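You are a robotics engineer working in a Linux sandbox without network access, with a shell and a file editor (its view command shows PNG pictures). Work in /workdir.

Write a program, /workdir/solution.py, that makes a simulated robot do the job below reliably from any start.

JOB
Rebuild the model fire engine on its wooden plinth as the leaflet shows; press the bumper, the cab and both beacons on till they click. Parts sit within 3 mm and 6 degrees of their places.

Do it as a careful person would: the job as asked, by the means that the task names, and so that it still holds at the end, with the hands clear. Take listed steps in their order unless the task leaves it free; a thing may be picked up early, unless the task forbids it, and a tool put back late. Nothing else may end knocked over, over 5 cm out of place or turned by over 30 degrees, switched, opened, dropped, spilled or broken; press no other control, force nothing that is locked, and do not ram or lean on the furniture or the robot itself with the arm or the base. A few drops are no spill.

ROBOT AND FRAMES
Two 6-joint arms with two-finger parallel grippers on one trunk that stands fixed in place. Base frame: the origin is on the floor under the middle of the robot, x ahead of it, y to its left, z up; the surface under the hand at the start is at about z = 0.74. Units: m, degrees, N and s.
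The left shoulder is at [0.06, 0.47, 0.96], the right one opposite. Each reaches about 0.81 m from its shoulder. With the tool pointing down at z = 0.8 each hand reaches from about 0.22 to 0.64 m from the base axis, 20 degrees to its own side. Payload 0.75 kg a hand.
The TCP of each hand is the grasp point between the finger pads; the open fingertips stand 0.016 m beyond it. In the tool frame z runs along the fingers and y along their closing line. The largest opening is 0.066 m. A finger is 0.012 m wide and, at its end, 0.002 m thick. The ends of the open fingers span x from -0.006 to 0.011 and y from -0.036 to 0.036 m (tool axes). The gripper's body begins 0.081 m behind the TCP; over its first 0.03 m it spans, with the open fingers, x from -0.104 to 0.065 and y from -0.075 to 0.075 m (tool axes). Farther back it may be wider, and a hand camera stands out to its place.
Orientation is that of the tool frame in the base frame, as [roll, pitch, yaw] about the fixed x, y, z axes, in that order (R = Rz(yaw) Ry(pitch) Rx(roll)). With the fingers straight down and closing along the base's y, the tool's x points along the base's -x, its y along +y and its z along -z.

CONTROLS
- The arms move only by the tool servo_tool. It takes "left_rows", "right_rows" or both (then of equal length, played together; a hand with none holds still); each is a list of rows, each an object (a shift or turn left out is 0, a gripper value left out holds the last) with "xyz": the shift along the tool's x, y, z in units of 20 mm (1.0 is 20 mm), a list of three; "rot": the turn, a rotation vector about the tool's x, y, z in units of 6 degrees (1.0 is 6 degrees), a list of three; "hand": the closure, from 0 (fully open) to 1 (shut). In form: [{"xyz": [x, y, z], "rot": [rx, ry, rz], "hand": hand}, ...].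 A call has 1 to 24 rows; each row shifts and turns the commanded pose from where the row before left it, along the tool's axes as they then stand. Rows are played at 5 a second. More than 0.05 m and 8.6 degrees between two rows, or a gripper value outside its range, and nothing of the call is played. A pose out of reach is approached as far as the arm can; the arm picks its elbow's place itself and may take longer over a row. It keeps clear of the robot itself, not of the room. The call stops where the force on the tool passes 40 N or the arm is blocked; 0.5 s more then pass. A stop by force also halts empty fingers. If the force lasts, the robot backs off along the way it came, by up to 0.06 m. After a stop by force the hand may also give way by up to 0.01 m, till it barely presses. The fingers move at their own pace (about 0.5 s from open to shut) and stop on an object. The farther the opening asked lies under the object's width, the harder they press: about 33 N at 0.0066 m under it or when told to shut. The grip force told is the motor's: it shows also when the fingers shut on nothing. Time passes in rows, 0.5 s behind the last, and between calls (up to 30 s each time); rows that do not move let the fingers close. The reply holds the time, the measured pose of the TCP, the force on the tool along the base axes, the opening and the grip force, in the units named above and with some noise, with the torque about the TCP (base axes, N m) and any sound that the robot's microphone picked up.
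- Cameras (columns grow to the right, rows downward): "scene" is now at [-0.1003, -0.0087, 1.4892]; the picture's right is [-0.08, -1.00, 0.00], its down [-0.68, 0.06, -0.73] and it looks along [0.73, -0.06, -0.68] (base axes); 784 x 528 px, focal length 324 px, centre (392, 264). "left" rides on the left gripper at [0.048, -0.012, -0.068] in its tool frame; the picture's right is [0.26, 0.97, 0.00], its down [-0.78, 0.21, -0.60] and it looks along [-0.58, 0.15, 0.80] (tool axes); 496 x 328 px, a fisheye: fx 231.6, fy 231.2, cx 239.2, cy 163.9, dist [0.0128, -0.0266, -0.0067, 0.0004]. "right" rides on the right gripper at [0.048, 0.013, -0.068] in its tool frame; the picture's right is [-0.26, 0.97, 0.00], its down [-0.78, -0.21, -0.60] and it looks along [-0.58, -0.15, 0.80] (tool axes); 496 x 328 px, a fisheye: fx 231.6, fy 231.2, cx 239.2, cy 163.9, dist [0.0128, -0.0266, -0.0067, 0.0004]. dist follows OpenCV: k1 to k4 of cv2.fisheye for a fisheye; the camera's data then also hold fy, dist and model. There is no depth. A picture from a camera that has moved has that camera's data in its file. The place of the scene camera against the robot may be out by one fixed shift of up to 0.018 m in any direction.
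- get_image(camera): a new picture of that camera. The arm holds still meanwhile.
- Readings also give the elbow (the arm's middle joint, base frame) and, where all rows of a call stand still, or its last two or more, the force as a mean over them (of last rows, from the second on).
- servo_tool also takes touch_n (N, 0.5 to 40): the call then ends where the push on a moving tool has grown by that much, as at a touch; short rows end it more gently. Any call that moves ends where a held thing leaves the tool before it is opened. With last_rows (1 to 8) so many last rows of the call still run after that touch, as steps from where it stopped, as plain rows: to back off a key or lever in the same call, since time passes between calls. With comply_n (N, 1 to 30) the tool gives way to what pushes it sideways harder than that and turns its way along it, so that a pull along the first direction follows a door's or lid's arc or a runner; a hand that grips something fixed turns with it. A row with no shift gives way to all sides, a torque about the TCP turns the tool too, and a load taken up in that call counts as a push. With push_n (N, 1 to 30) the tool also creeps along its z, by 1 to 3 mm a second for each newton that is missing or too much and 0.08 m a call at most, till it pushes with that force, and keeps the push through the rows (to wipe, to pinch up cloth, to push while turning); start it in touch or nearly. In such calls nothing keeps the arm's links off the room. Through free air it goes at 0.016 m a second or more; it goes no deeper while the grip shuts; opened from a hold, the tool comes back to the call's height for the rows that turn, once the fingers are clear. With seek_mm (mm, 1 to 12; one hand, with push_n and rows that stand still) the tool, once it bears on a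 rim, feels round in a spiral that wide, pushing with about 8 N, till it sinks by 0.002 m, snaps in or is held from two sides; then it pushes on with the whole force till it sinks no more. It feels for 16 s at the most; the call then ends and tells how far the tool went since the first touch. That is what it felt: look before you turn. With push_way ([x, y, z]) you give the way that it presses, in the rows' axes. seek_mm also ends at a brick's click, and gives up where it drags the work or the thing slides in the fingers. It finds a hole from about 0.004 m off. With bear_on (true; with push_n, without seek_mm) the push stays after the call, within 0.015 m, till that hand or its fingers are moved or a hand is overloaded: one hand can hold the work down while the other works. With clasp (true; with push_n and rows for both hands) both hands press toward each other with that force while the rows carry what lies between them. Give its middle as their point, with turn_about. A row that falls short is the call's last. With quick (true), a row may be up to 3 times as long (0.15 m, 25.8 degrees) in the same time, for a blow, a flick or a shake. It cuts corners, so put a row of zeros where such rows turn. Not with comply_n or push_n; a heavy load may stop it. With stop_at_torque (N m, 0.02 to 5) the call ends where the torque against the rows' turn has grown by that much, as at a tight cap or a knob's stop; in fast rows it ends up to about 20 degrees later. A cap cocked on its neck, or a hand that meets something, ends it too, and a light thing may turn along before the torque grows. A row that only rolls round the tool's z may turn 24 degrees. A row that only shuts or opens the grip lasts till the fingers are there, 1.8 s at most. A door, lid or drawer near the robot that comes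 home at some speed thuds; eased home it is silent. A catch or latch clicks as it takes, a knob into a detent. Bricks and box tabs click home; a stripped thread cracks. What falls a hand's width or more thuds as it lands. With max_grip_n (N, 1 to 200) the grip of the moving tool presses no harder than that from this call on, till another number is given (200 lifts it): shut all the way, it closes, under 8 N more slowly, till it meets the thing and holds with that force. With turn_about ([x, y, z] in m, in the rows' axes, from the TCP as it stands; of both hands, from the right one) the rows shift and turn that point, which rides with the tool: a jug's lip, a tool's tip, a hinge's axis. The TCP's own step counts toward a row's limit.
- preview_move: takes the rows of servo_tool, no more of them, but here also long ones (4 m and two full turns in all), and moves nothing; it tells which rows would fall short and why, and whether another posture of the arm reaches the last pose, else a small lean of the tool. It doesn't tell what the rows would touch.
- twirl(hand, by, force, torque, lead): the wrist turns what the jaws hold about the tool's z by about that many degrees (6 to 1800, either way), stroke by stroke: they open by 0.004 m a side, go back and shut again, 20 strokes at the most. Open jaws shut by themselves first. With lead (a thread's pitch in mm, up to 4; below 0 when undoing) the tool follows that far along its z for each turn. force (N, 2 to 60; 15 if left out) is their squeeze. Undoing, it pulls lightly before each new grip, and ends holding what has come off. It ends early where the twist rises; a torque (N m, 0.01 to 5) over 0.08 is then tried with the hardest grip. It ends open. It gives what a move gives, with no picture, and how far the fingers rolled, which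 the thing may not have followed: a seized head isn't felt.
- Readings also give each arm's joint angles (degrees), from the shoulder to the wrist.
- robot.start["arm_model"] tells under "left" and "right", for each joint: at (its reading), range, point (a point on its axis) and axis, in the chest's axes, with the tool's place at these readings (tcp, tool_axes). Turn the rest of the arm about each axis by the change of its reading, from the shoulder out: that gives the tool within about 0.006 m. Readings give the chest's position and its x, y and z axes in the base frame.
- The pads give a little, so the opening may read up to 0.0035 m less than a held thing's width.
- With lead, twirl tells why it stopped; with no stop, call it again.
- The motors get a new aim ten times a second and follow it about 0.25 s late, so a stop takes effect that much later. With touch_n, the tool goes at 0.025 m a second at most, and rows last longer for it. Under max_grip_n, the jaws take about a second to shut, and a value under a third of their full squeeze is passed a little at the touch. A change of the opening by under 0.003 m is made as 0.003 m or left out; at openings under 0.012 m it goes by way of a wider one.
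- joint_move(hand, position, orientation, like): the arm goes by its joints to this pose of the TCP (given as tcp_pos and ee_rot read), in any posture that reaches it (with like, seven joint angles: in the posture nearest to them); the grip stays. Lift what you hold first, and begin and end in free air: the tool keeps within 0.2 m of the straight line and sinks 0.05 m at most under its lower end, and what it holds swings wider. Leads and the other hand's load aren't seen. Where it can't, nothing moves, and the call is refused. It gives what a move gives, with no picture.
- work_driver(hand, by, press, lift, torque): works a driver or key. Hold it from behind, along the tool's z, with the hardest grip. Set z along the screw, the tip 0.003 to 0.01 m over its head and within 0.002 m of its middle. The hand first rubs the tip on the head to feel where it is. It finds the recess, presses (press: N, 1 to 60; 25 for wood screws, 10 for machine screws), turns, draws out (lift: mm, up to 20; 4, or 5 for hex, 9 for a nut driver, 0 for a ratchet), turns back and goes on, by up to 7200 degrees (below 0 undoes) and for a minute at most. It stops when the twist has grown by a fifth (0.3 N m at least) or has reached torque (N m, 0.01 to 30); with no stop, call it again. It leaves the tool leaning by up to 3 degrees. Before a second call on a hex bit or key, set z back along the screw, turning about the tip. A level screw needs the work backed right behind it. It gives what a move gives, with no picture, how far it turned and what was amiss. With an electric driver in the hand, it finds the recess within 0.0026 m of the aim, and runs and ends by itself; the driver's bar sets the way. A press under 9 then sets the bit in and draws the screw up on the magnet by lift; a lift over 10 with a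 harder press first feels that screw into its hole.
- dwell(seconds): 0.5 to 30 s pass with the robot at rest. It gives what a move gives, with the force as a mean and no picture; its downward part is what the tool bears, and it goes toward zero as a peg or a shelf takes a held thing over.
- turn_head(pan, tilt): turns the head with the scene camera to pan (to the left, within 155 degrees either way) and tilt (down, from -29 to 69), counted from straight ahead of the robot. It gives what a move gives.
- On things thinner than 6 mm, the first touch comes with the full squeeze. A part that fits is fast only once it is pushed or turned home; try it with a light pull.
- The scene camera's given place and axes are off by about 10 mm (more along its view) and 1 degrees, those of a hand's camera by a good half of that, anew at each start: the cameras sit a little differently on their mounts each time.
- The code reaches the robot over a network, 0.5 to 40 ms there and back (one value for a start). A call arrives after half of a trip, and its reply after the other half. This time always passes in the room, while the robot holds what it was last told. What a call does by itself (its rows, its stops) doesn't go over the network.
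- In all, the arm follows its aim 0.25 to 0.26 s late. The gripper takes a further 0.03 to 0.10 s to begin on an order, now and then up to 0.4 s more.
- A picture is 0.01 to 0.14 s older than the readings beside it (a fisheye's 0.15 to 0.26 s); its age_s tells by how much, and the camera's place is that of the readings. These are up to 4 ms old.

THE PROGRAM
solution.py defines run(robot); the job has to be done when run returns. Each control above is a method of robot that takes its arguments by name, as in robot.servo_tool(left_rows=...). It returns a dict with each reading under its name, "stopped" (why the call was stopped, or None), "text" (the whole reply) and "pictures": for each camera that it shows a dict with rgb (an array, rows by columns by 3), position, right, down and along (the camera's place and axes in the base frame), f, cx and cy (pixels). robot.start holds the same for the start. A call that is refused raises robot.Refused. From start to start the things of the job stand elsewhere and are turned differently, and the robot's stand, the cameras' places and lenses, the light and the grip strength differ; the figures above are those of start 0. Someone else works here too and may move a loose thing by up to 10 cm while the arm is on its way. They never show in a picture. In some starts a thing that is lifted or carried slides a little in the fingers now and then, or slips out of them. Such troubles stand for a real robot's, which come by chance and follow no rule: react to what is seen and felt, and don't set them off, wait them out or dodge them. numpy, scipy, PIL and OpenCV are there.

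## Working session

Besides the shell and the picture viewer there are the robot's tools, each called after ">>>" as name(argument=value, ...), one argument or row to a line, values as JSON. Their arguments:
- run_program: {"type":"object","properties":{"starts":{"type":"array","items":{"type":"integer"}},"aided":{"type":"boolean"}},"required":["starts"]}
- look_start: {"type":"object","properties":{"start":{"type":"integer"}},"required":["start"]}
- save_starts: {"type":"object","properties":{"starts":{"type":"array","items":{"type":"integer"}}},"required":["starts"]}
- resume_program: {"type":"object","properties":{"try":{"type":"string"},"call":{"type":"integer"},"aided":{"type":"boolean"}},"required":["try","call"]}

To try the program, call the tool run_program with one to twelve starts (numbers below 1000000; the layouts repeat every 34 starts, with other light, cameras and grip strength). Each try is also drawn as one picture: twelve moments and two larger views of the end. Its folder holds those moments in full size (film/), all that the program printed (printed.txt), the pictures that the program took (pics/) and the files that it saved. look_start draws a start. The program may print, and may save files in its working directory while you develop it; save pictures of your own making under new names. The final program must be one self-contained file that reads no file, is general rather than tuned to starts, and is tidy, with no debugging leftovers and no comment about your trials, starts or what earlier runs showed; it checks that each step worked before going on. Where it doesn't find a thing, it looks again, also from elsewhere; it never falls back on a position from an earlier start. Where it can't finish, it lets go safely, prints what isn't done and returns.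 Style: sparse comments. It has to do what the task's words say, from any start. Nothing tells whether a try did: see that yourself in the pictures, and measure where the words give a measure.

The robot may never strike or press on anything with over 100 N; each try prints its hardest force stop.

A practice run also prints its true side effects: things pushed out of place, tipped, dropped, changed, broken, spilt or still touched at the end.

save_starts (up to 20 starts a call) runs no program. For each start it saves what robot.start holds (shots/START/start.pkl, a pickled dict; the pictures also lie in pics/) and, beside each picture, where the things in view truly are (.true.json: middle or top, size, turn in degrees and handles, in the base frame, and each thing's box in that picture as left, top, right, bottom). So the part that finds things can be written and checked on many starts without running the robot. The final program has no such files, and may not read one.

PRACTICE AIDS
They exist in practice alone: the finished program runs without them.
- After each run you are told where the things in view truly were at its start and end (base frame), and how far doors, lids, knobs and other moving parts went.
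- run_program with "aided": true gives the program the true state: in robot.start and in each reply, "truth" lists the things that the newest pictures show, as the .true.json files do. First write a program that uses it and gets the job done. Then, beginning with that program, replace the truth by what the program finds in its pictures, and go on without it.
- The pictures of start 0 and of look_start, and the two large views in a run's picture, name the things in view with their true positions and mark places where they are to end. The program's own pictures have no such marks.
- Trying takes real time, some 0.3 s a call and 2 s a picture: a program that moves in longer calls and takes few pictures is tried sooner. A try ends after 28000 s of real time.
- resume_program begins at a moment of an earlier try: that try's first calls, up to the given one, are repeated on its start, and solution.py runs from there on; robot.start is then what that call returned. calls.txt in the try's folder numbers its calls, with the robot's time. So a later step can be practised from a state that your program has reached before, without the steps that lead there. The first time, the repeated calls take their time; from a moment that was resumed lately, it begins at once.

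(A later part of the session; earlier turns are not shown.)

```bash
cd /workdir; ls src runs; wc -l src/*.py; cat runs/014_start18/notes.txt | head -300
```

```text
runs:
003_start5
004_start0
005_start0
006_start21
007_start17
007_start23
008_start2
008_start8
008_start9
009_start17
009_start2
009_start8
010_start2
011_start2
012_start18
012_start8
013_start12
013_start18
014_start12
014_start18

src:
a_geom.py
b_prim.py
b_qkit.py
c_pic.py
d_kin.py
e_fit.py
g_scene.py
h_arm.py
i_plan.py
m_job.py
x_log.py
y1.py
y2.py
  193 src/a_geom.py
   23 src/b_prim.py
  186 src/b_qkit.py
  212 src/c_pic.py
  105 src/d_kin.py
   69 src/e_fit.py
   91 src/g_scene.py
  193 src/h_arm.py
   66 src/i_plan.py
  127 src/m_job.py
   70 src/x_log.py
   26 src/y1.py
   52 src/y2.py
 1413 total
[8]    look left 2 True 15.10 15.76 -2.68 -4.02 0.23 -0.73
[10]    look left 3 True -2.12 2.40 -0.02 -0.20 -0.05 -0.11
[21]    look left 8 True -1.60 1.65 -1.53 0.26 0.47 0.14
[29]    look right 11 True 9.41 11.47 0.01 2.50 -0.45 -2.60
[31]    look right 12 True -0.06 -3.14 -0.28 -0.19 0.09 0.01
[47] left sightings 9 mount vs kin -0.16 -1.33 -0.08 -0.18 0.25 -1.68
[47] right sightings 9 mount vs kin -0.11 -0.59 1.24 -0.34 0.21 0.63
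[47] chassis 0.48 -0.09 0.01 0.00 -0.01 -0.04 0.5923236267840786 [72.48 -0.09]
[47] bumper 3 -2.45 0.92 0.00 0.00 0.00 -0.08 0.69
[47] headlight panel 3 -2.19 1.67 0.00 0.00 0.00 0.74 0.64
[47] siren 3 -3.77 1.19 0.00 0.00 0.00 0.23 0.61
[47] bell 3 -2.59 0.63 0.00 -0.00 0.00 0.02 0.67
[47] interior 2 -3.86 -0.85 0.00 -0.00 0.00 0.47 0.69
[47] cab 3 -4.19 0.13 0.00 0.00 0.00 0.32 0.63
[47] left beacon 3 -3.15 -0.88 0.00 -0.00 0.00 -0.03 0.59
[47] right beacon 3 -2.58 -0.49 0.00 0.00 -0.00 -0.05 0.62
[47] engine cover 3 -2.59 0.10 0.00 0.00 -0.00 0.82 0.79
[47] cradle 3 1.92 -2.38 0.00 -0.00 0.00 0.48 0.76
[47] ladder 3 1.31 -0.34 0.00 -0.00 0.00 0.23 0.59
[47] locker 3 1.61 -0.60 0.00 -0.00 0.00 0.33 0.69
[47] turret 3 1.46 -2.02 0.00 0.00 -0.00 -1.22 0.70
[47] main boom 2 -0.51 -0.88 -0.00 0.00 -0.00 0.46 0.63
[47] basket boom 3 -1.75 -0.66 0.00 0.00 -0.00 -0.01 0.77
[47] basket 3 2.06 -0.53 0.00 0.00 -0.00 -0.25 0.63
[47] bumper ('left', np.float64(1.2), np.float64(22.6), np.float64(38.6), array([ 0.  ,  0.13, -0.99]))
[50]    check 20 -0.05 -0.08 -0.01 0.00 -0.00 -0.03 share 0.67
[54]    settle True 2 [-0.51  0.57  3.71] -> [-0.48  0.06 -0.49] [-0.07  0.09  0.06] trim [-0.01  0.13 -0.1   0.   -0.05  0.14]
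[55]    check 21 -0.07 -0.08 -0.00 -0.00 -0.00 0.02 share 0.66
[61]    settle True 4 [1.32 0.39 1.21] -> [-0.09 -0.58  0.49] [-0.01  0.17 -0.09] trim [0.03 0.02 0.18 0.13 0.06 0.18]
[62]    check 22 -0.03 0.07 0.00 0.00 -0.00 0.03 share 0.62
[64]    in hand 23 0.36 -0.13 0.13 -0.14 -0.10 0.02 share 0.57 width 21.7 23.6
[66]    in hand 24 0.13 -0.01 0.07 -0.02 0.00 -0.04 share 0.59 width 21.7 24.0
[68]    watch 25 -0.20 -0.08 -0.01 -0.00 -0.01 0.03
[68]    in hand 25 0.11 0.01 0.04 -0.01 0.05 -0.02 share 0.64 width 21.7 23.5
[70]    dwell [ 0.01  0.08 -0.19 -0.01  0.11  0.02] [-13.7, 11.9, 0.4] -0.26 0.31 0.03 -0.06 0.01 -0.05
[72]    dwell [-0.    0.04 -0.07 -0.    0.03  0.  ] [-13.1, 13.0, 1.0] -0.09 0.09 0.11 -0.02 0.00 -0.01
[74]    dwell [ 0.01  0.02 -0.04 -0.    0.02  0.01] [-12.6, 11.3, 1.0] -0.05 -0.02 0.09 -0.00 0.02 0.01
[76]    dwell [-0.01  0.02 -0.03  0.    0.   -0.01] [-11.2, 10.5, 0.6] -0.13 0.14 0.14 -0.03 -0.03 -0.01
[78]    dwell [-0.01 -0.03  0.03  0.   -0.   -0.01] [-10.0, 10.6, 1.3] 0.02 0.04 -0.05 0.00 -0.04 0.00
[80]    dwell [0. 0. 0. 0. 0. 0.] [-9.8, 9.2, 0.3] 0.01 0.04 0.00 -0.02 -0.04 -0.02
[82]    settle True 1 [ 1.12 -0.44  3.66] -> [ 0.42 -0.5  -0.55] [-0.05  0.15 -0.09] trim [ 0.01 -0.21  0.62  0.13 -0.12  0.11]
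[83]    watch 32 -0.21 -0.07 -0.01 -0.00 -0.01 0.05
[83]    in hand 32 0.06 -0.03 0.02 -0.04 0.06 0.06 share 0.61 width 21.7 22.8
[88]    settle True 5 [ 0.92 -0.34  2.01] -> [0.03 0.27 0.38] [-0.01  0.16 -0.15] trim [ 0.03 -0.07  0.18  0.13 -0.14  0.05]
[89]    down 7.8 [-0.14  0.07  5.66] rot [-0.28 -0.06 -0.04] F [-0.6, 2.0, 1.4] w 21.7
[90]    down 6.3 [-0.31  0.64  6.35] rot [-0.09  0.06  0.07] F [-9.8, 9.1, 1.5] w 21.7
[91]    down 4.8 [ 0.87 -0.79  6.76] rot [-0.18 -0.15 -0.05] F [-13.3, 13.4, 2.2] w 21.7
[92]    down 3.3 [ 0.52 -0.56  6.35] rot [-0.09 -0.04 -0.04] F [2.4, -2.0, 3.2] w 21.7
[93]    down 1.8 [ 0.64 -0.5   5.76] rot [-0.18 -0.05 -0.05] F [3.9, -4.9, 11.4] w 21.7
[94]    down 0.3 [ 0.64 -0.5   5.76] rot [-0.18 -0.05 -0.05] F [-1.0, 0.4, 12.4] w 21.7
[95]    down -1.2 [ 0.74 -0.5   5.66] rot [-0.18 -0.05 -0.05] F [-1.7, 0.6, 14.6] w 21.7
[96]    down -2.7 [ 0.74 -0.5   5.66] rot [-0.18 -0.05 -0.05] F [-2.2, 1.9, 15.7] w 21.7
[97]    watch 33 0.14 -0.08 0.02 0.01 -0.00 -0.09
[97]    in hand 33 0.04 0.03 0.03 0.00 0.21 -0.04 share 0.65 width 21.7 23.6
[98]    >> servo_tool stopped in row 3 (left hand): it sank and bears again, or is held from two sides; the commanded pose is now th ['the left tool went since the first touch: [0.0003, -0.0003, -0.0041]']
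[98]    SEEK {'push_n': 8, 'seek_mm': 4} [ 0.39 -0.41  1.66] rot [ 0.17  0.5  -0.19] F [11.2, -10.8, 4.4] w 21.7
[99]    >> servo_tool None ['the left tool went since the first touch: [0.0, 0.0002, -0.0001]']
[100]    >> preview_move None ['every row is in reach']
[100]    NOT STOPPED every row is in reach
[101]    SEEK {'push_n': 12, 'seek_mm': 1} [ 1.09 -0.63  1.61] rot [-0.59 -1.03  0.32] F [1.1, -0.5, -1.0] w 21.7
[102]    >> servo_tool None ['the left tool went since the first touch: [0.0, 0.0002, -0.0003]']
[103]    >> preview_move None ['every row is in reach']
[103]    NOT STOPPED every row is in reach
[104]    SEEK {'push_n': 17, 'seek_mm': 1} [ 2.01 -0.99  1.41] rot [-1.81 -2.71  0.85] F [-2.8, 3.4, -0.7] w 21.7
[105]    >> servo_tool None ['the left tool went since the first touch: [0.0001, 0.0, -0.0002]']
[106]    >> preview_move None ['every row is in reach']
[106]    NOT STOPPED every row is in reach
[107]    SEEK {'push_n': 22, 'seek_mm': 1} [ 2.95 -1.54  1.26] rot [-2.9  -4.44 -0.33] F [1.6, -1.8, -0.4] w 21.7
[109]    watch 34 0.03 -0.10 0.00 0.00 -0.00 -0.03
[109]    in hand 34 -0.07 -0.05 -0.00 -0.07 0.08 -0.16 share 0.46 width 22.0 23.6
[109]    end [ 2.57 -1.25  1.15] rot [-2.82 -4.27 -0.14] F [-5.7, 3.6, -1.0] w 22.0
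[110]    open [ 3.01 -1.05  2.23] rot [-3.06 -4.48 -0.47] F [-5.4, 5.1, -1.1] w 33.8
[111]    up [0.17 0.24 1.17]
[112]    up [ 0.67 -0.32  7.53]
[115]    RESULT bumper 35 0.18 -0.33 3.01 2.42 0.66 -0.04 0.68 {'name': 'front bumper', 'centre': [0.49, 0.097, 0.789], 'size': [0.023, 0.077, 0.017], 'yaw': -90.0, 'tilt': 0, 'foot_top_z': [0.78, 0.797]}
[115] headlight panel ('left', np.float64(2.0), np.float64(39.4), np.float64(55.4), array([ 0.38,  0.  , -0.92]))
[119]    check 36 -0.57 0.00 0.01 -0.00 0.00 0.08 share 0.64
[124]    settle True 3 [1.87 0.07 7.39] -> [ 0.29 -0.05 -0.85] [-0.04 -0.01  0.02] trim [ 0.05  0.19  0.08  0.13 -0.05 -0.  ]
[125]    check 37 -0.09 0.04 0.01 -0.00 -0.00 -0.33 share 0.66
[137]    settle False 10 [0.68 0.29 1.59] -> [ 0.1   0.89 -0.51] [0.13 0.08 0.04] trim [0.02 0.03 0.02 0.13 0.18 0.09]
[138]    check 38 -0.13 0.13 0.00 -0.00 0.00 -0.50 share 0.65
[140]    in hand 39 0.01 0.00 0.01 -0.02 -0.11 0.02 share 0.60 width 39.1 23.8
[142]    in hand 40 -0.00 -0.00 0.01 -0.03 -0.14 0.05 share 0.55 width 39.1 23.6
[146]    watch 41 0.95 -0.34 -0.03 -0.00 -0.00 -0.09
[146]    in hand 41 -0.01 -0.00 0.00 0.00 -0.18 0.01 share 0.59 width 39.1 23.9
[155]    settle True 8 [ 0.79 -0.17  6.88] -> [ 0.12 -0.23 -0.33] [ 0.03 -0.02 -0.04] trim [ 0.07 -0.4   0.79 -0.24 -0.35  0.26]
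[156]    watch 42 0.04 0.12 -0.06 -0.02 -0.00 0.00
[156]    in hand 42 0.07 0.00 0.02 0.03 -0.09 -0.07 share 0.62 width 39.1 24.0
[166]    settle False 10 [ 0.2  -0.39  1.78] -> [-0.81  0.07 -0.31] [ 0.    0.03 -0.26] trim [ 0.11 -0.45  0.74 -0.37 -0.26  0.22]
[167]    down 6.9 [0.69 1.25 8.51] rot [-0.09 -0.07 -0.11] F [-8.5, 5.7, 3.1] w 39.1
[168]    down 5.4 [-0.44 -0.85  6.7 ] rot [-0.09 -0.06 -0.11] F [-6.3, 5.5, 4.2] w 39.1
[169]    down 3.9 [-0.24 -0.65  6.2 ] rot [-0.09 -0.07 -0.21] F [-6.3, 4.6, 3.4] w 39.1
[170]    down 2.4 [-0.81  0.2   3.13] rot [0.02 0.04 0.07] F [2.0, -0.7, 3.7] w 39.1
[171]    down 0.9 [ 0.43 -0.71  1.63] rot [0.01 0.14 0.13] F [-12.8, 8.4, 3.1] w 39.1
[172]    down -0.6 [ 0.52 -0.71  1.42] rot [-0.36 -0.08  0.13] F [11.1, -7.6, 3.3] w 39.1
[173]    down -2.1 [ 0.58 -0.82  1.52] rot [-0.37  0.01  0.19] F [-14.2, 9.3, 6.4] w 39.1
[174]    watch 43 0.11 0.20 -0.08 -0.03 -0.01 -0.07
[174]    in hand 43 -0.01 0.00 -0.00 0.00 -0.06 -0.01 share 0.41 width 39.1 24.0
[175]    >> servo_tool stopped in row 3 (left hand): it sank and bears again, or is held from two sides; the commanded pose is now th ['the left tool went since the first touch: [-0.0001, 0.0004, -0.0011]', 'heard: snap']
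[175]    SEEK {'push_n': 8, 'seek_mm': 4} [ 0.76 -0.61  0.63] rot [-1.25 -0.1   0.51] F [9.3, -5.0, 2.5] w 39.1
[177]    watch 44 0.05 0.16 -0.07 -0.03 -0.00 -0.04
[177]    in hand 44 0.04 0.00 0.01 0.02 0.03 -0.03 share 0.45 width 39.1 23.6
[177]    end [ 0.5  -0.94  0.72] rot [-1.2  -0.13  0.57] F [0.1, 0.4, -6.6] w 39.1
[178]    open [ 0.37 -2.31  1.01] rot [-1.98 -0.05  0.4 ] F [-0.8, 0.1, -0.6] w 51.2
[179]    up [ 2.07 -2.02 11.34]
[180]    up [ 2.09 -1.26 13.  ]
[183]    RESULT headlight panel 45 0.02 -0.11 -0.31 1.22 0.13 -0.33 0.56 {'name': 'headlight panel', 'centre': [0.491, 0.091, 0.8], 'size': [0.008, 0.04, 0.019], 'yaw': -89.0, 'tilt': 0, 'foot_top_z': [0.79, 0.809]}
[183] siren ('left', np.float64(1.2), np.float64(14.5), 32, array([ 0.  ,  0.13, -0.99]))
[187]    check 46 -0.16 0.02 0.00 -0.00 -0.00 0.43 share 0.62
[191]    settle True 2 [-0.06 -0.57  5.55] -> [ 0.51 -0.45  0.34] [-0.24 -0.19  0.08] trim [0.   0.11 0.04 0.   0.11 0.  ]
[192]    check 47 -0.04 0.07 0.00 -0.00 -0.00 0.17 share 0.60
[195]    settle True 1 [0.41 0.33 1.27] -> [-0.49  0.03 -0.96] [ 0.    0.3  -0.13] trim [-0.04 -0.1   0.32  0.07  0.11  0.01]
[196]    check 48 -0.16 0.08 0.00 -0.00 -0.00 -0.25 share 0.58
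[198]    in hand 49 -0.18 -0.00 -0.05 -0.00 0.10 0.00 share 0.42 width 13.6 21.8
[200]    in hand 50 -0.10 -0.00 -0.03 -0.01 0.06 0.01 share 0.48 width 13.6 21.0
[202]    watch 51 0.03 -0.05 -0.05 -0.01 -0.01 -0.00
[202]    in hand 51 -0.07 -0.01 -0.02 -0.01 0.03 0.01 share 0.43 width 13.6 21.7
[208]    settle True 5 [-1.    0.24  3.68] -> [ 0.71 -0.14  0.97] [-0.2  -0.24  0.05] trim [ 0.02  0.17 -0.21  0.07  0.12  0.08]
[209]    watch 52 -0.01 0.06 0.02 0.00 -0.00 -0.01
[209]    in hand 52 -0.03 -0.01 -0.01 -0.01 0.01 0.00 share 0.49 width 13.6 21.7
[219]    settle False 10 [ 0.49 -0.66  2.84] -> [ 0.35 -0.19  0.47] [ 0.12 -0.19 -0.26] trim [ 0.05  0.24 -0.21 -0.05  0.18 -0.03]
[220]    down 6.2 [ 0.6  -0.81  6.77] rot [ 0.03 -0.29 -0.26] F [-8.6, 8.9, 2.5] w 13.6
[221]    down 4.7 [ 0.8  -0.91  6.66] rot [ 0.03 -0.29 -0.26] F [4.5, -5.3, 9.3] w 13.6
[222]    down 3.2 [-0.25 -2.1   0.95] rot [ 0.03 -0.2  -0.33] F [-5.0, 3.9, 4.5] w 13.6
[223]    down 1.7 [-0.34 -2.24  0.76] rot [-0.06 -0.2  -0.24] F [13.7, -14.5, -3.0] w 13.6
[224]    down 0.2 [-0.37 -2.17  0.77] rot [-0.15 -0.31 -0.25] F [15.0, -15.8, -3.9] w 13.6
[225]    down -1.3 [-0.2  -2.13  0.9 ] rot [-0.26 -0.22 -0.16] F [-6.6, 5.2, 5.9] w 13.6
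[226]    down -2.8 [-0.2  -2.13  0.89] rot [-0.26 -0.21 -0.06] F [-5.7, 5.1, 6.3] w 13.6
[228]    watch 53 0.01 -0.03 0.02 0.01 -0.00 0.00
[228]    in hand 53 0.01 -0.01 0.01 -0.01 -0.02 0.00 share 0.51 width 13.6 21.9
[228]    end [-0.27 -2.05  0.65] rot [-0.23 -0.13 -0.17] F [-0.8, -0.7, 0.1] w 13.6
[229]    open [-0.54 -1.73 -0.37] rot [-0.27 -0.11  0.06] F [-1.8, 2.7, -1.0] w 25.7
[230]    up [-0.89  0.81  0.6 ]
[231]    up [ 0.09 -0.01  5.33]
[234]    RESULT siren 54 -0.01 -0.16 -0.54 1.19 -0.13 0.38 0.52 {'name': 'siren', 'centre': [0.46, 0.096, 0.8], 'size': [0.015, 0.012, 0.019], 'yaw': -90.0, 'tilt': 0, 'foot_top_z': [0.79, 0.809]}
[234] bell ('left', np.float64(1.6), np.int64(11), 32, array([ 0.26,  0.  , -0.97]))
[237]    check 55 -0.19 0.09 0.00 0.00 -0.00 0.00 share 0.66
[241]    settle True 2 [ 1.65 -1.1   4.76] -> [ 0.7  -0.59 -1.48] [-0.14  0.15  0.13] trim [ 0.12 -0.49  0.21 -0.05 -0.16 -0.06]
[242]    check 56 -0.10 0.10 0.00 -0.00 -0.00 -0.01 share 0.67
[248]    settle True 4 [ 1.08 -0.12  3.27] -> [ 0.76 -0.12  0.66] [-0.39  0.03  0.56] trim [ 0.   -0.2   0.56 -0.16 -0.16 -0.18]
[249]    check 57 -0.03 0.09 0.00 -0.00 0.00 -0.01 share 0.65
[251]    in hand 58 0.02 -0.01 0.01 -0.01 -0.02 -0.00 share 0.18 width 12.1 21.5
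[253]    in hand 59 0.01 -0.01 0.00 -0.01 -0.01 -0.00 share 0.17 width 12.1 21.1
[255]    watch 60 0.10 -0.01 -0.02 -0.00 0.00 -0.00
[255]    in hand 60 -0.04 0.01 -0.01 0.02 0.02 0.00 share 0.28 width 12.1 21.4
[258]    settle True 2 [-2.2   0.31  2.99] -> [ 0.07 -0.43 -1.13] [-0.12  0.05  0.16] trim [ 0.09  0.01  0.12 -0.22  0.08 -0.13]
[259]    watch 61 0.07 0.04 -0.03 -0.01 0.00 0.01
[259]    in hand 61 -0.00 0.03 -0.00 0.03 0.01 0.01 share 0.26 width 12.1 21.9
[259]    settle True 0 [-0.48 -0.07  0.19] -> [-0.48 -0.07  0.19] [0.03 0.17 0.17] trim [ 0.09  0.01  0.12 -0.22  0.08 -0.13]
[260]    down 6.9 [-0.86  0.83  5.89] rot [-0.06  0.14  0.37] F [4.4, -4.3, 3.6] w 12.1
[261]    down 5.4 [-0.56  0.77  5.3 ] rot [-0.1   0.22  0.07] F [-11.1, 10.7, 2.7] w 12.1
[262]    down 3.9 [ 0.07 -0.3   5.83] rot [-0.28  0.15  0.01] F [-12.2, 11.3, 2.5] w 12.1
[263]    down 2.4 [ 0.87 -0.14  4.81] rot [-0.24  0.07  0.31] F [-16.4, 16.1, 3.8] w 12.1
[264]    down 0.9 [ 1.15 -0.    4.49] rot [-0.24  0.09  0.6 ] F [1.6, -1.2, 7.5] w 12.1
[265]    down -0.6 [1.35 0.1  4.19] rot [-0.24  0.09  0.61] F [0.2, -0.3, 8.4] w 12.1
[266]    down -2.1 [0.92 0.09 0.18] rot [-0.27  0.18  0.62] F [1.8, -1.8, 6.4] w 12.1
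[268]    watch 62 0.14 0.28 0.02 0.01 0.00 0.01
[268]    in hand 62 -0.06 -0.03 -0.01 -0.04 0.04 -0.01 share 0.33 width 12.1 21.1
[268]    end [ 0.92 -0.36  0.91] rot [-0.42  0.2   0.82] F [-0.3, -0.6, -0.9] w 12.1
[269]    open [ 1.44 -1.18  3.06] rot [-0.64  0.35  0.77] F [-6.1, 5.2, -0.6] w 23.9
[270]    up [-1.11  0.32  1.76]
[271]    up [0.59 0.67 6.54]
[274]    RESULT bell 63 0.02 -0.10 0.36 0.89 -0.04 0.00 0.48 {'name': 'brass bell', 'centre': [0.521, 0.097, 0.799], 'size': [0.013, 0.013, 0.017], 'yaw': 153.0, 'tilt': 0, 'foot_top_z': [0.79, 0.807]}
[274] interior ('left', np.float64(2.2), np.float64(43.2), np.float64(59.2), array([ 0.38,  0.  , -0.92]))
[278]    check 64 -0.11 0.02 0.00 0.00 -0.00 0.25 share 0.69
[290]    settle False 10 [ 7.03 -3.01  6.7 ] -> [ 2.81 -2.57  1.89] [-0.41 -0.64  0.03] trim [ 0.61  0.78  0.4  -0.02 -1.    0.91]
[291]    check 65 -0.03 0.01 0.00 0.00 -0.00 0.07 share 0.55
[299]    settle True 6 [ 1.29  1.89 -1.69] -> [0.52 0.23 0.29] [ 0.13 -0.22 -0.56] trim [-0.1   0.09  0.55 -0.02 -0.05  0.48]
[300]    check 66 -0.05 0.06 0.00 0.00 -0.00 -0.05 share 0.42
[302]    in hand 67 -0.03 0.00 -0.02 0.00 0.03 -0.00 share 0.13 width 43.4 23.8
[304]    in hand 68 -0.01 0.00 -0.01 -0.01 0.01 0.00 share 0.12 width 43.4 23.7
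[306]    watch 69 -0.03 0.14 0.01 0.00 -0.00 0.06
[306]    in hand 69 0.01 0.02 -0.00 0.05 -0.03 -0.04 share 0.13 width 43.4 23.5
[314]    settle True 7 [-0.95 -0.94  5.23] -> [ 0.07  0.09 -0.62] [-0.12  0.23  0.24] trim [ 0.45  0.23  0.29  0.06  0.1  -0.25]
[315]    watch 70 -0.07 0.03 -0.01 -0.00 -0.01 0.14
[315]    in hand 70 -0.01 -0.01 -0.00 0.01 0.02 -0.01 share 0.12 width 43.1 23.2
[323]    settle True 8 [-0.31 -0.14  1.47] -> [0.16 0.19 0.46] [0.05 0.13 0.15] trim [-0.05 -0.44  0.64 -0.01 -0.39 -0.08]
[324]    down 7.8 [1.22 0.23 7.93] rot [ 0.09 -0.45 -0.2 ] F [-5.1, 4.7, 2.6] w 43.1
[325]    down 6.3 [0.   0.26 6.23] rot [ 0.18 -0.16 -0.01] F [-7.5, 5.9, 2.6] w 43.1
[326]    down 4.8 [ 0.24 -1.11  6.04] rot [0.07 0.04 0.11] F [-14.8, 11.9, 1.1] w 43.1
[327]    down 3.3 [ 1.14 -1.36  5.32] rot [-0.22 -0.18  0.1 ] F [17.1, -14.2, -2.8] w 43.1
[328]    down 1.8 [ 0.34 -2.56  4.41] rot [-0.73  0.07  0.31] F [6.7, -6.6, 5.7] w 43.1
[329]    down 0.3 [ 0.27 -2.59  4.31] rot [-0.62 -0.01  0.35] F [3.1, -3.2, 5.5] w 43.1
[330]    down -1.2 [ 0.13 -2.73  4.31] rot [-0.52 -0.1   0.18] F [-0.9, -0.9, 6.7] w 43.1
[331]    down -2.7 [-0.01 -2.9   4.32] rot [-0.62 -0.02  0.15] F [-1.3, 0.3, 7.0] w 43.1
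[332]    watch 71 -0.17 -0.02 -0.01 -0.00 -0.02 0.11
[332]    in hand 71 -0.00 0.03 -0.01 0.10 -0.01 -0.07 share 0.13 width 43.1 22.7
[333]    >> servo_tool None ['the left tool went since the first touch: [-0.0045, -0.0056, -0.0047]']
[334]    >> preview_move None ['every row is in reach']
[334]    NOT STOPPED every row is in reach
[335]    SEEK {'push_n': 8, 'seek_mm': 4} [ -3.58 -10.46  -0.96] rot [-2.52 -0.91  0.36] F [0.1, 0.2, -0.9] w 43.1
[337]    watch 72 -0.08 0.04 -0.02 -0.01 -0.02 0.03
[337]    in hand 72 -0.00 -0.01 0.00 -0.01 -0.00 -0.00 share 0.11 width 43.1 22.4
[337]    end [ -3.32 -10.47  -0.93] rot [-2.6  -1.02  0.39] F [11.6, -10.8, -2.4] w 43.1
[338]    open [-2.35 -7.74 -1.34] rot [-2.22 -0.83  0.48] F [7.7, -6.3, -2.7] w 46.2
[339]    up [0.79 1.08 5.12]
[340]    up [-1.75 -0.31  5.06]
[343]    RESULT interior 73 -0.09 0.14 2.03 -1.19 -1.50 -0.39 0.19 {'name': 'cab interior', 'centre': [0.485, 0.042, 0.806], 'size': [0.043, 0.044, 0.034], 'yaw': -91.0, 'tilt': 19, 'foot_top_z': [0.783, 0.829]}
[343] cab ('left', np.float64(2.7), np.float64(57.4), 66.0, array([ 0.26,  0.  , -0.97]))
[347]    check 74 -0.20 0.02 -0.01 0.00 -0.01 0.01 share 0.59
[350]    settle True 1 [-0.23  1.65  4.24] -> [-0.85  0.15  0.67] [-0.01  0.12  0.18] trim [ 0.   -0.09  0.39 -0.17 -0.03  0.07]
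[351]    check 75 -0.08 -0.32 -0.01 0.00 -0.00 -0.04 share 0.58
[354]    settle True 1 [-0.06 -0.34  2.48] -> [-0.08  0.06 -0.39] [ 0.03 -0.04 -0.04] trim [-0.05 -0.07  0.4   0.24 -0.05 -0.36]
[355]    check 76 -0.33 0.09 -0.01 0.00 0.00 -0.13 share 0.56
[357]    in hand 77 -0.23 0.08 -0.10 0.26 0.05 0.21 share 0.60 width 57.3 23.5
[359]    in hand 78 -0.08 0.02 -0.06 0.04 -0.10 0.05 share 0.59 width 57.3 23.6
[361]    watch 79 -0.06 -0.03 -0.01 -0.01 -0.01 -0.19
[361]    in hand 79 0.03 -0.02 0.07 -0.01 0.07 0.16 share 0.57 width 57.3 23.4
[368]    settle True 7 [ 0.08 -0.89 16.39] -> [-0.72  0.1  -0.67] [0.23 0.03 0.09] trim [-0.04  0.02 -0.07 -0.04  0.46 -0.2 ]
[374]    settle True 6 [-0.72  0.1   7.33] -> [-0.55  0.36  1.01] [ 0.03 -0.1  -0.22] trim [ 0.04  0.02 -0.12 -0.1   0.33 -0.34]
[380]    settle True 6 [-0.55  0.36  9.01] -> [ 0.28  0.3  -0.24] [ 0.14  0.01 -0.  ] trim [ 0.02  0.06 -0.53 -0.1   0.21 -0.23]
[390]    settle False 10 [0.28 0.3  5.76] -> [ 0.76 -1.15  1.75] [-0.23 -0.41 -0.04] trim [ 0.09 -0.39  0.39 -0.15 -0.5   0.04]
[401]    settle False 10 [ 1.73 -2.    8.26] -> [ 2.97 -2.95  7.78] [-0.79 -1.06 -0.45] trim [ 0.12  1.    0.17 -0.01  0.51  0.01]
[402]    watch 80 -0.01 0.09 -0.03 -0.02 -0.00 -0.07
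[402]    in hand 80 0.01 0.02 0.00 -0.09 0.27 0.00 share 0.50 width 57.3 23.5
[412]    settle False 10 [ 2.75 -3.24  9.82] -> [ 1.97 -2.94  9.36] [-0.86 -0.73 -0.21] trim [ 0.52  1.    1.    0.19  0.51 -1.  ]
[413]    down 7.8 [ 1.97 -2.84 18.66] rot [-0.86 -0.73 -0.21] F [5.4, -6.3, 17.4] w 57.3
[414]    down 6.3 [ 1.65 -3.   17.97] rot [-1.14 -0.84 -0.05] F [3.6, -5.7, 17.9] w 57.3
[415]    down 4.8 [ 1.71 -3.05 18.07] rot [-0.97 -0.64 -0.23] F [-10.9, 8.7, 16.6] w 57.3
[416]    down 3.3 [ 1.49 -3.14 17.46] rot [-0.96 -0.63  0.08] F [3.6, -3.8, 22.5] w 57.3
[417]    down 1.8 [ 1.38 -3.34 17.46] rot [-0.96 -0.52  0.15] F [-10.3, 8.1, 21.9] w 57.3
[418]    down 0.3 [ 1.26 -3.23 17.46] rot [-0.96 -0.52  0.35] F [-9.6, 7.3, 23.3] w 57.3
[419]    down -1.2 [ 1.15 -3.43 17.16] rot [-0.95 -0.51  0.45] F [-8.2, 6.5, 24.2] w 57.3
[420]    down -2.7 [ 1.05 -4.02 16.97] rot [-1.05 -0.51  0.56] F [-1.1, 0.0, 25.7] w 57.3
[421]    watch 81 -0.54 -0.10 -0.05 -0.03 -0.01 0.13
[421]    in hand 81 -0.01 -0.04 -0.03 -0.16 -0.08 0.23 share 0.29 width 57.3 24.7
[422]    >> servo_tool stopped in row 3 (left hand): it sank and bears again, or is held from two sides; the commanded pose is now th ['the left tool went since the first touch: [-0.0021, 0.0053, -0.0066]']
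[422]    SEEK {'push_n': 8, 'seek_mm': 4} [-2.42  2.1   9.87] rot [0.19 1.08 0.98] F [-3.6, 4.3, 0.1] w 57.3
[423]    >> servo_tool None ['the left tool went since the first touch: [0.0013, 0.0005, -0.0036]']
[424]    >> preview_move None ['every row is in reach']
[424]    NOT STOPPED every row is in reach
[425]    SEEK {'push_n': 12, 'seek_mm': 1} [-0.24  1.38  7.46] rot [0.14 1.52 0.31] F [-12.1, 10.0, -3.1] w 57.3
[426]    >> servo_tool None ['the left tool went since the first touch: [0.0001, 0.0019, -0.0216]']
[427]    >> preview_move None ['every row is in reach']
[427]    NOT STOPPED every row is in reach
[428]    SEEK {'push_n': 17, 'seek_mm': 1} [  0.4    2.33 -15.19] rot [ 1.63  0.73 -0.39] F [3.9, -2.9, -1.2] w 57.3
[429]    >> servo_tool None ['the left tool went since the first touch: [0.0001, 0.0, -0.0003]']
[430]    >> preview_move None ['every row is in reach']
[430]    NOT STOPPED every row is in reach
[431]    SEEK {'push_n': 22, 'seek_mm': 1} [  1.3   -2.46 -15.18] rot [-0.38 -0.41 -0.18] F [-8.2, 8.5, -2.0] w 57.3
[433]    watch 82 0.03 -0.05 -0.03 -0.02 -0.00 -0.00
[433]    in hand 82 0.05 0.00 -0.00 0.02 -0.11 -0.15 share 0.17 width 57.3 23.7
[433]    end [  0.87  -0.6  -15.67] rot [-0.26 -0.08  0.51] F [-3.8, 1.2, 6.0] w 57.3
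[434]    open [  0.99   0.69 -16.37] rot [-0.27  0.1   1.28] F [12.2, -11.4, 8.4] w 61.4
[435]    up [-0.81  1.57 -0.36]
[436]    up [-1.92  4.14 -0.83]
[439]    RESULT cab 83 -0.01 -0.03 -0.27 0.42 -0.17 0.20 0.15 {'name': 'fire engine cab', 'centre': [0.488, 0.049, 0.822], 'size': [0.075, 0.058, 0.06], 'yaw': -88.0, 'tilt': 13, 'foot_top_z': [0.784, 0.859]}
[439] left beacon ('left', np.float64(0.7), np.float64(11.4), 32, array([-0.26,  0.  , -0.97]))
[442]    check 84 -0.32 0.13 0.00 0.00 -0.00 -0.06 share 0.63
[448]    settle True 4 [-0.31  4.93 -0.6 ] -> [-0.98 -0.01 -0.63] [0.19 0.22 0.07] trim [-0.1   0.53  0.52  0.09  0.04 -0.36]
[449]    check 85 -0.09 0.02 -0.00 0.00 0.00 -0.05 share 0.65
[452]    settle True 1 [-2.22  1.62 -0.36] -> [-0.41  0.39 -0.94] [ 0.03  0.17 -0.12] trim [-0.03  0.23  0.12 -0.1  -0.08 -0.29]
[453]    check 86 -0.03 0.11 0.00 0.00 0.00 -0.03 share 0.71
[455]    in hand 87 0.08 0.01 0.02 0.01 -0.02 -0.00 share 0.56 width 10.9 24.4
[457]    in hand 88 0.08 0.02 0.02 0.01 -0.02 -0.00 share 0.78 width 10.9 23.9
[459]    watch 89 -0.77 0.13 -0.03 -0.02 -0.00 0.21
[459]    in hand 89 0.01 0.00 -0.00 0.01 0.01 -0.00 share 0.63 width 10.9 24.7
[461]    settle True 1 [0.6  0.96 3.54] -> [ 0.7  -0.04  0.02] [-0.21  0.24  0.49] trim [-0.14  0.19  0.26 -0.1  -0.21 -0.16]
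[462]    watch 90 -1.12 -0.10 -0.02 -0.01 -0.01 0.24
[462]    in hand 90 -0.01 -0.00 -0.00 0.00 0.01 -0.00 share 0.66 width 10.9 24.2
[464]    settle True 2 [ 1.78 -0.04  2.08] -> [-0.05 -0.23  0.39] [-0.25 -0.12 -0.08] trim [-0.21  0.28  0.15  0.04 -0.03 -0.16]
[465]    down 7.2 [-0.   -0.51  9.18] rot [-0.18 -0.04 -0.09] F [-11.5, 12.4, 2.2] w 10.9
[466]    down 5.7 [-0.   -0.51  9.08] rot [-0.18 -0.04 -0.09] F [-8.5, 8.2, 6.1] w 10.9
[467]    down 4.2 [ 0.85 -1.17  9.11] rot [-0.39 -0.13 -0.11] F [-9.3, 9.8, 9.2] w 10.9
[468]    down 2.7 [ 1.09 -1.29  9.12] rot [-0.46 -0.21 -0.1 ] F [1.8, -1.6, 12.6] w 10.9
[469]    down 1.2 [ 1.42 -1.5   8.71] rot [-0.52 -0.28  0.  ] F [3.7, -4.1, 14.9] w 10.9
[470]    down -0.3 [ 1.81 -1.6   8.31] rot [-0.58 -0.49  0.05] F [2.5, -1.4, 14.5] w 10.9
[471]    down -1.8 [ 2.04 -1.64  7.93] rot [-0.71 -0.5   0.13] F [3.7, -3.2, 16.3] w 11.2
[472]    watch 91 -0.01 -0.08 -0.00 0.00 -0.01 -0.01
[472]    in hand 91 0.03 0.01 0.00 0.00 -0.01 -0.00 share 0.60 width 11.2 24.1
[473]    >> servo_tool None ['the left tool went since the first touch: [-0.0091, 0.0043, -0.0019]']
[474]    >> preview_move None ['every row is in reach']
[474]    NOT STOPPED every row is in reach
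[475]    SEEK {'push_n': 8, 'seek_mm': 4} [-6.91  3.05  6.37] rot [-1.06 -1.11 -1.8 ] F [-2.2, 2.8, -1.6] w 10.9
[476]    >> servo_tool None ['the left tool went since the first touch: [-0.0027, -0.0002, -0.0003]']
[477]    >> preview_move None ['every row is in reach']
[477]    NOT STOPPED every row is in reach
[478]    SEEK {'push_n': 12, 'seek_mm': 1} [-4.14 -0.4   6.86] rot [-2.7  -2.67 -0.8 ] F [1.7, -2.5, -0.9] w 10.9
[479]    >> servo_tool None ['the left tool went since the first touch: [0.0003, -0.0001, -0.0004]']
[480]    >> preview_move None ['every row is in reach']
[480]    NOT STOPPED every row is in reach
[481]    SEEK {'push_n': 17, 'seek_mm': 1} [ 0.12 -3.57  8.21] rot [-4.08 -4.47 -1.69] F [-1.7, 1.7, -0.4] w 10.9
[482]    >> servo_tool None ['the left tool went since the first touch: [-0.0039, -0.004, -0.0009]']
[483]    >> preview_move None ['every row is in reach']
[483]    NOT STOPPED every row is in reach
[484]    SEEK {'push_n': 22, 'seek_mm': 1} [ -0.78 -12.5    8.45] rot [-5.86 -6.52 -2.37] F [-2.2, 2.4, -2.2] w 10.9
[486]    watch 92 0.10 -0.07 0.01 0.01 -0.01 -0.02
[486]    in hand 92 -0.01 -0.00 0.00 -0.00 0.00 0.00 share 0.42 width 10.9 24.1
[486]    end [ -0.83 -12.25   8.3 ] rot [-5.92 -6.56 -2.24] F [1.7, -0.8, 0.9] w 10.9
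[487]    open [ -1.27 -13.11   7.53] rot [-5.96 -6.65 -2.23] F [4.5, -4.2, 2.0] w 22.9
[488]    up [-1.07 -0.51 -0.5 ]
[489]    up [-1.47  0.71  1.69]
[492]    RESULT left beacon 93 -0.00 -0.01 0.16 0.06 -0.00 -0.00 0.07 {'name': 'amber beacon', 'centre': [0.349, 0.174, 0.779], 'size': [0.012, 0.012, 0.014], 'yaw': 140.0, 'tilt': 0, 'foot_top_z': [0.772, 0.786]}
[492] right beacon ('left', np.float64(1.4), np.float64(11.4), 32, array([ 0.26,  0.  , -0.97]))
[495]    check 94 -0.08 0.12 -0.00 0.00 -0.00 -0.00 share 0.64
[499]    settle True 2 [-0.75 -1.45  4.03] -> [-0.44 -0.59 -1.12] [-0.13 -0.03  0.4 ] trim [ 0.04 -0.16  0.06  0.04  0.04 -0.16]
[500]    check 95 -0.11 0.11 -0.00 0.00 -0.00 0.03 share 0.66
[505]    settle True 3 [2.02 0.07 3.7 ] -> [0.32 0.01 0.05] [0.02 0.27 0.15] trim [-0.09 -0.05  0.45  0.08  0.25 -0.3 ]
[506]    check 96 -0.08 0.01 0.00 0.00 -0.00 0.02 share 0.60
[508]    in hand 97 0.01 -0.00 0.00 -0.00 -0.00 0.00 share 0.06 width 10.9 26.7
```

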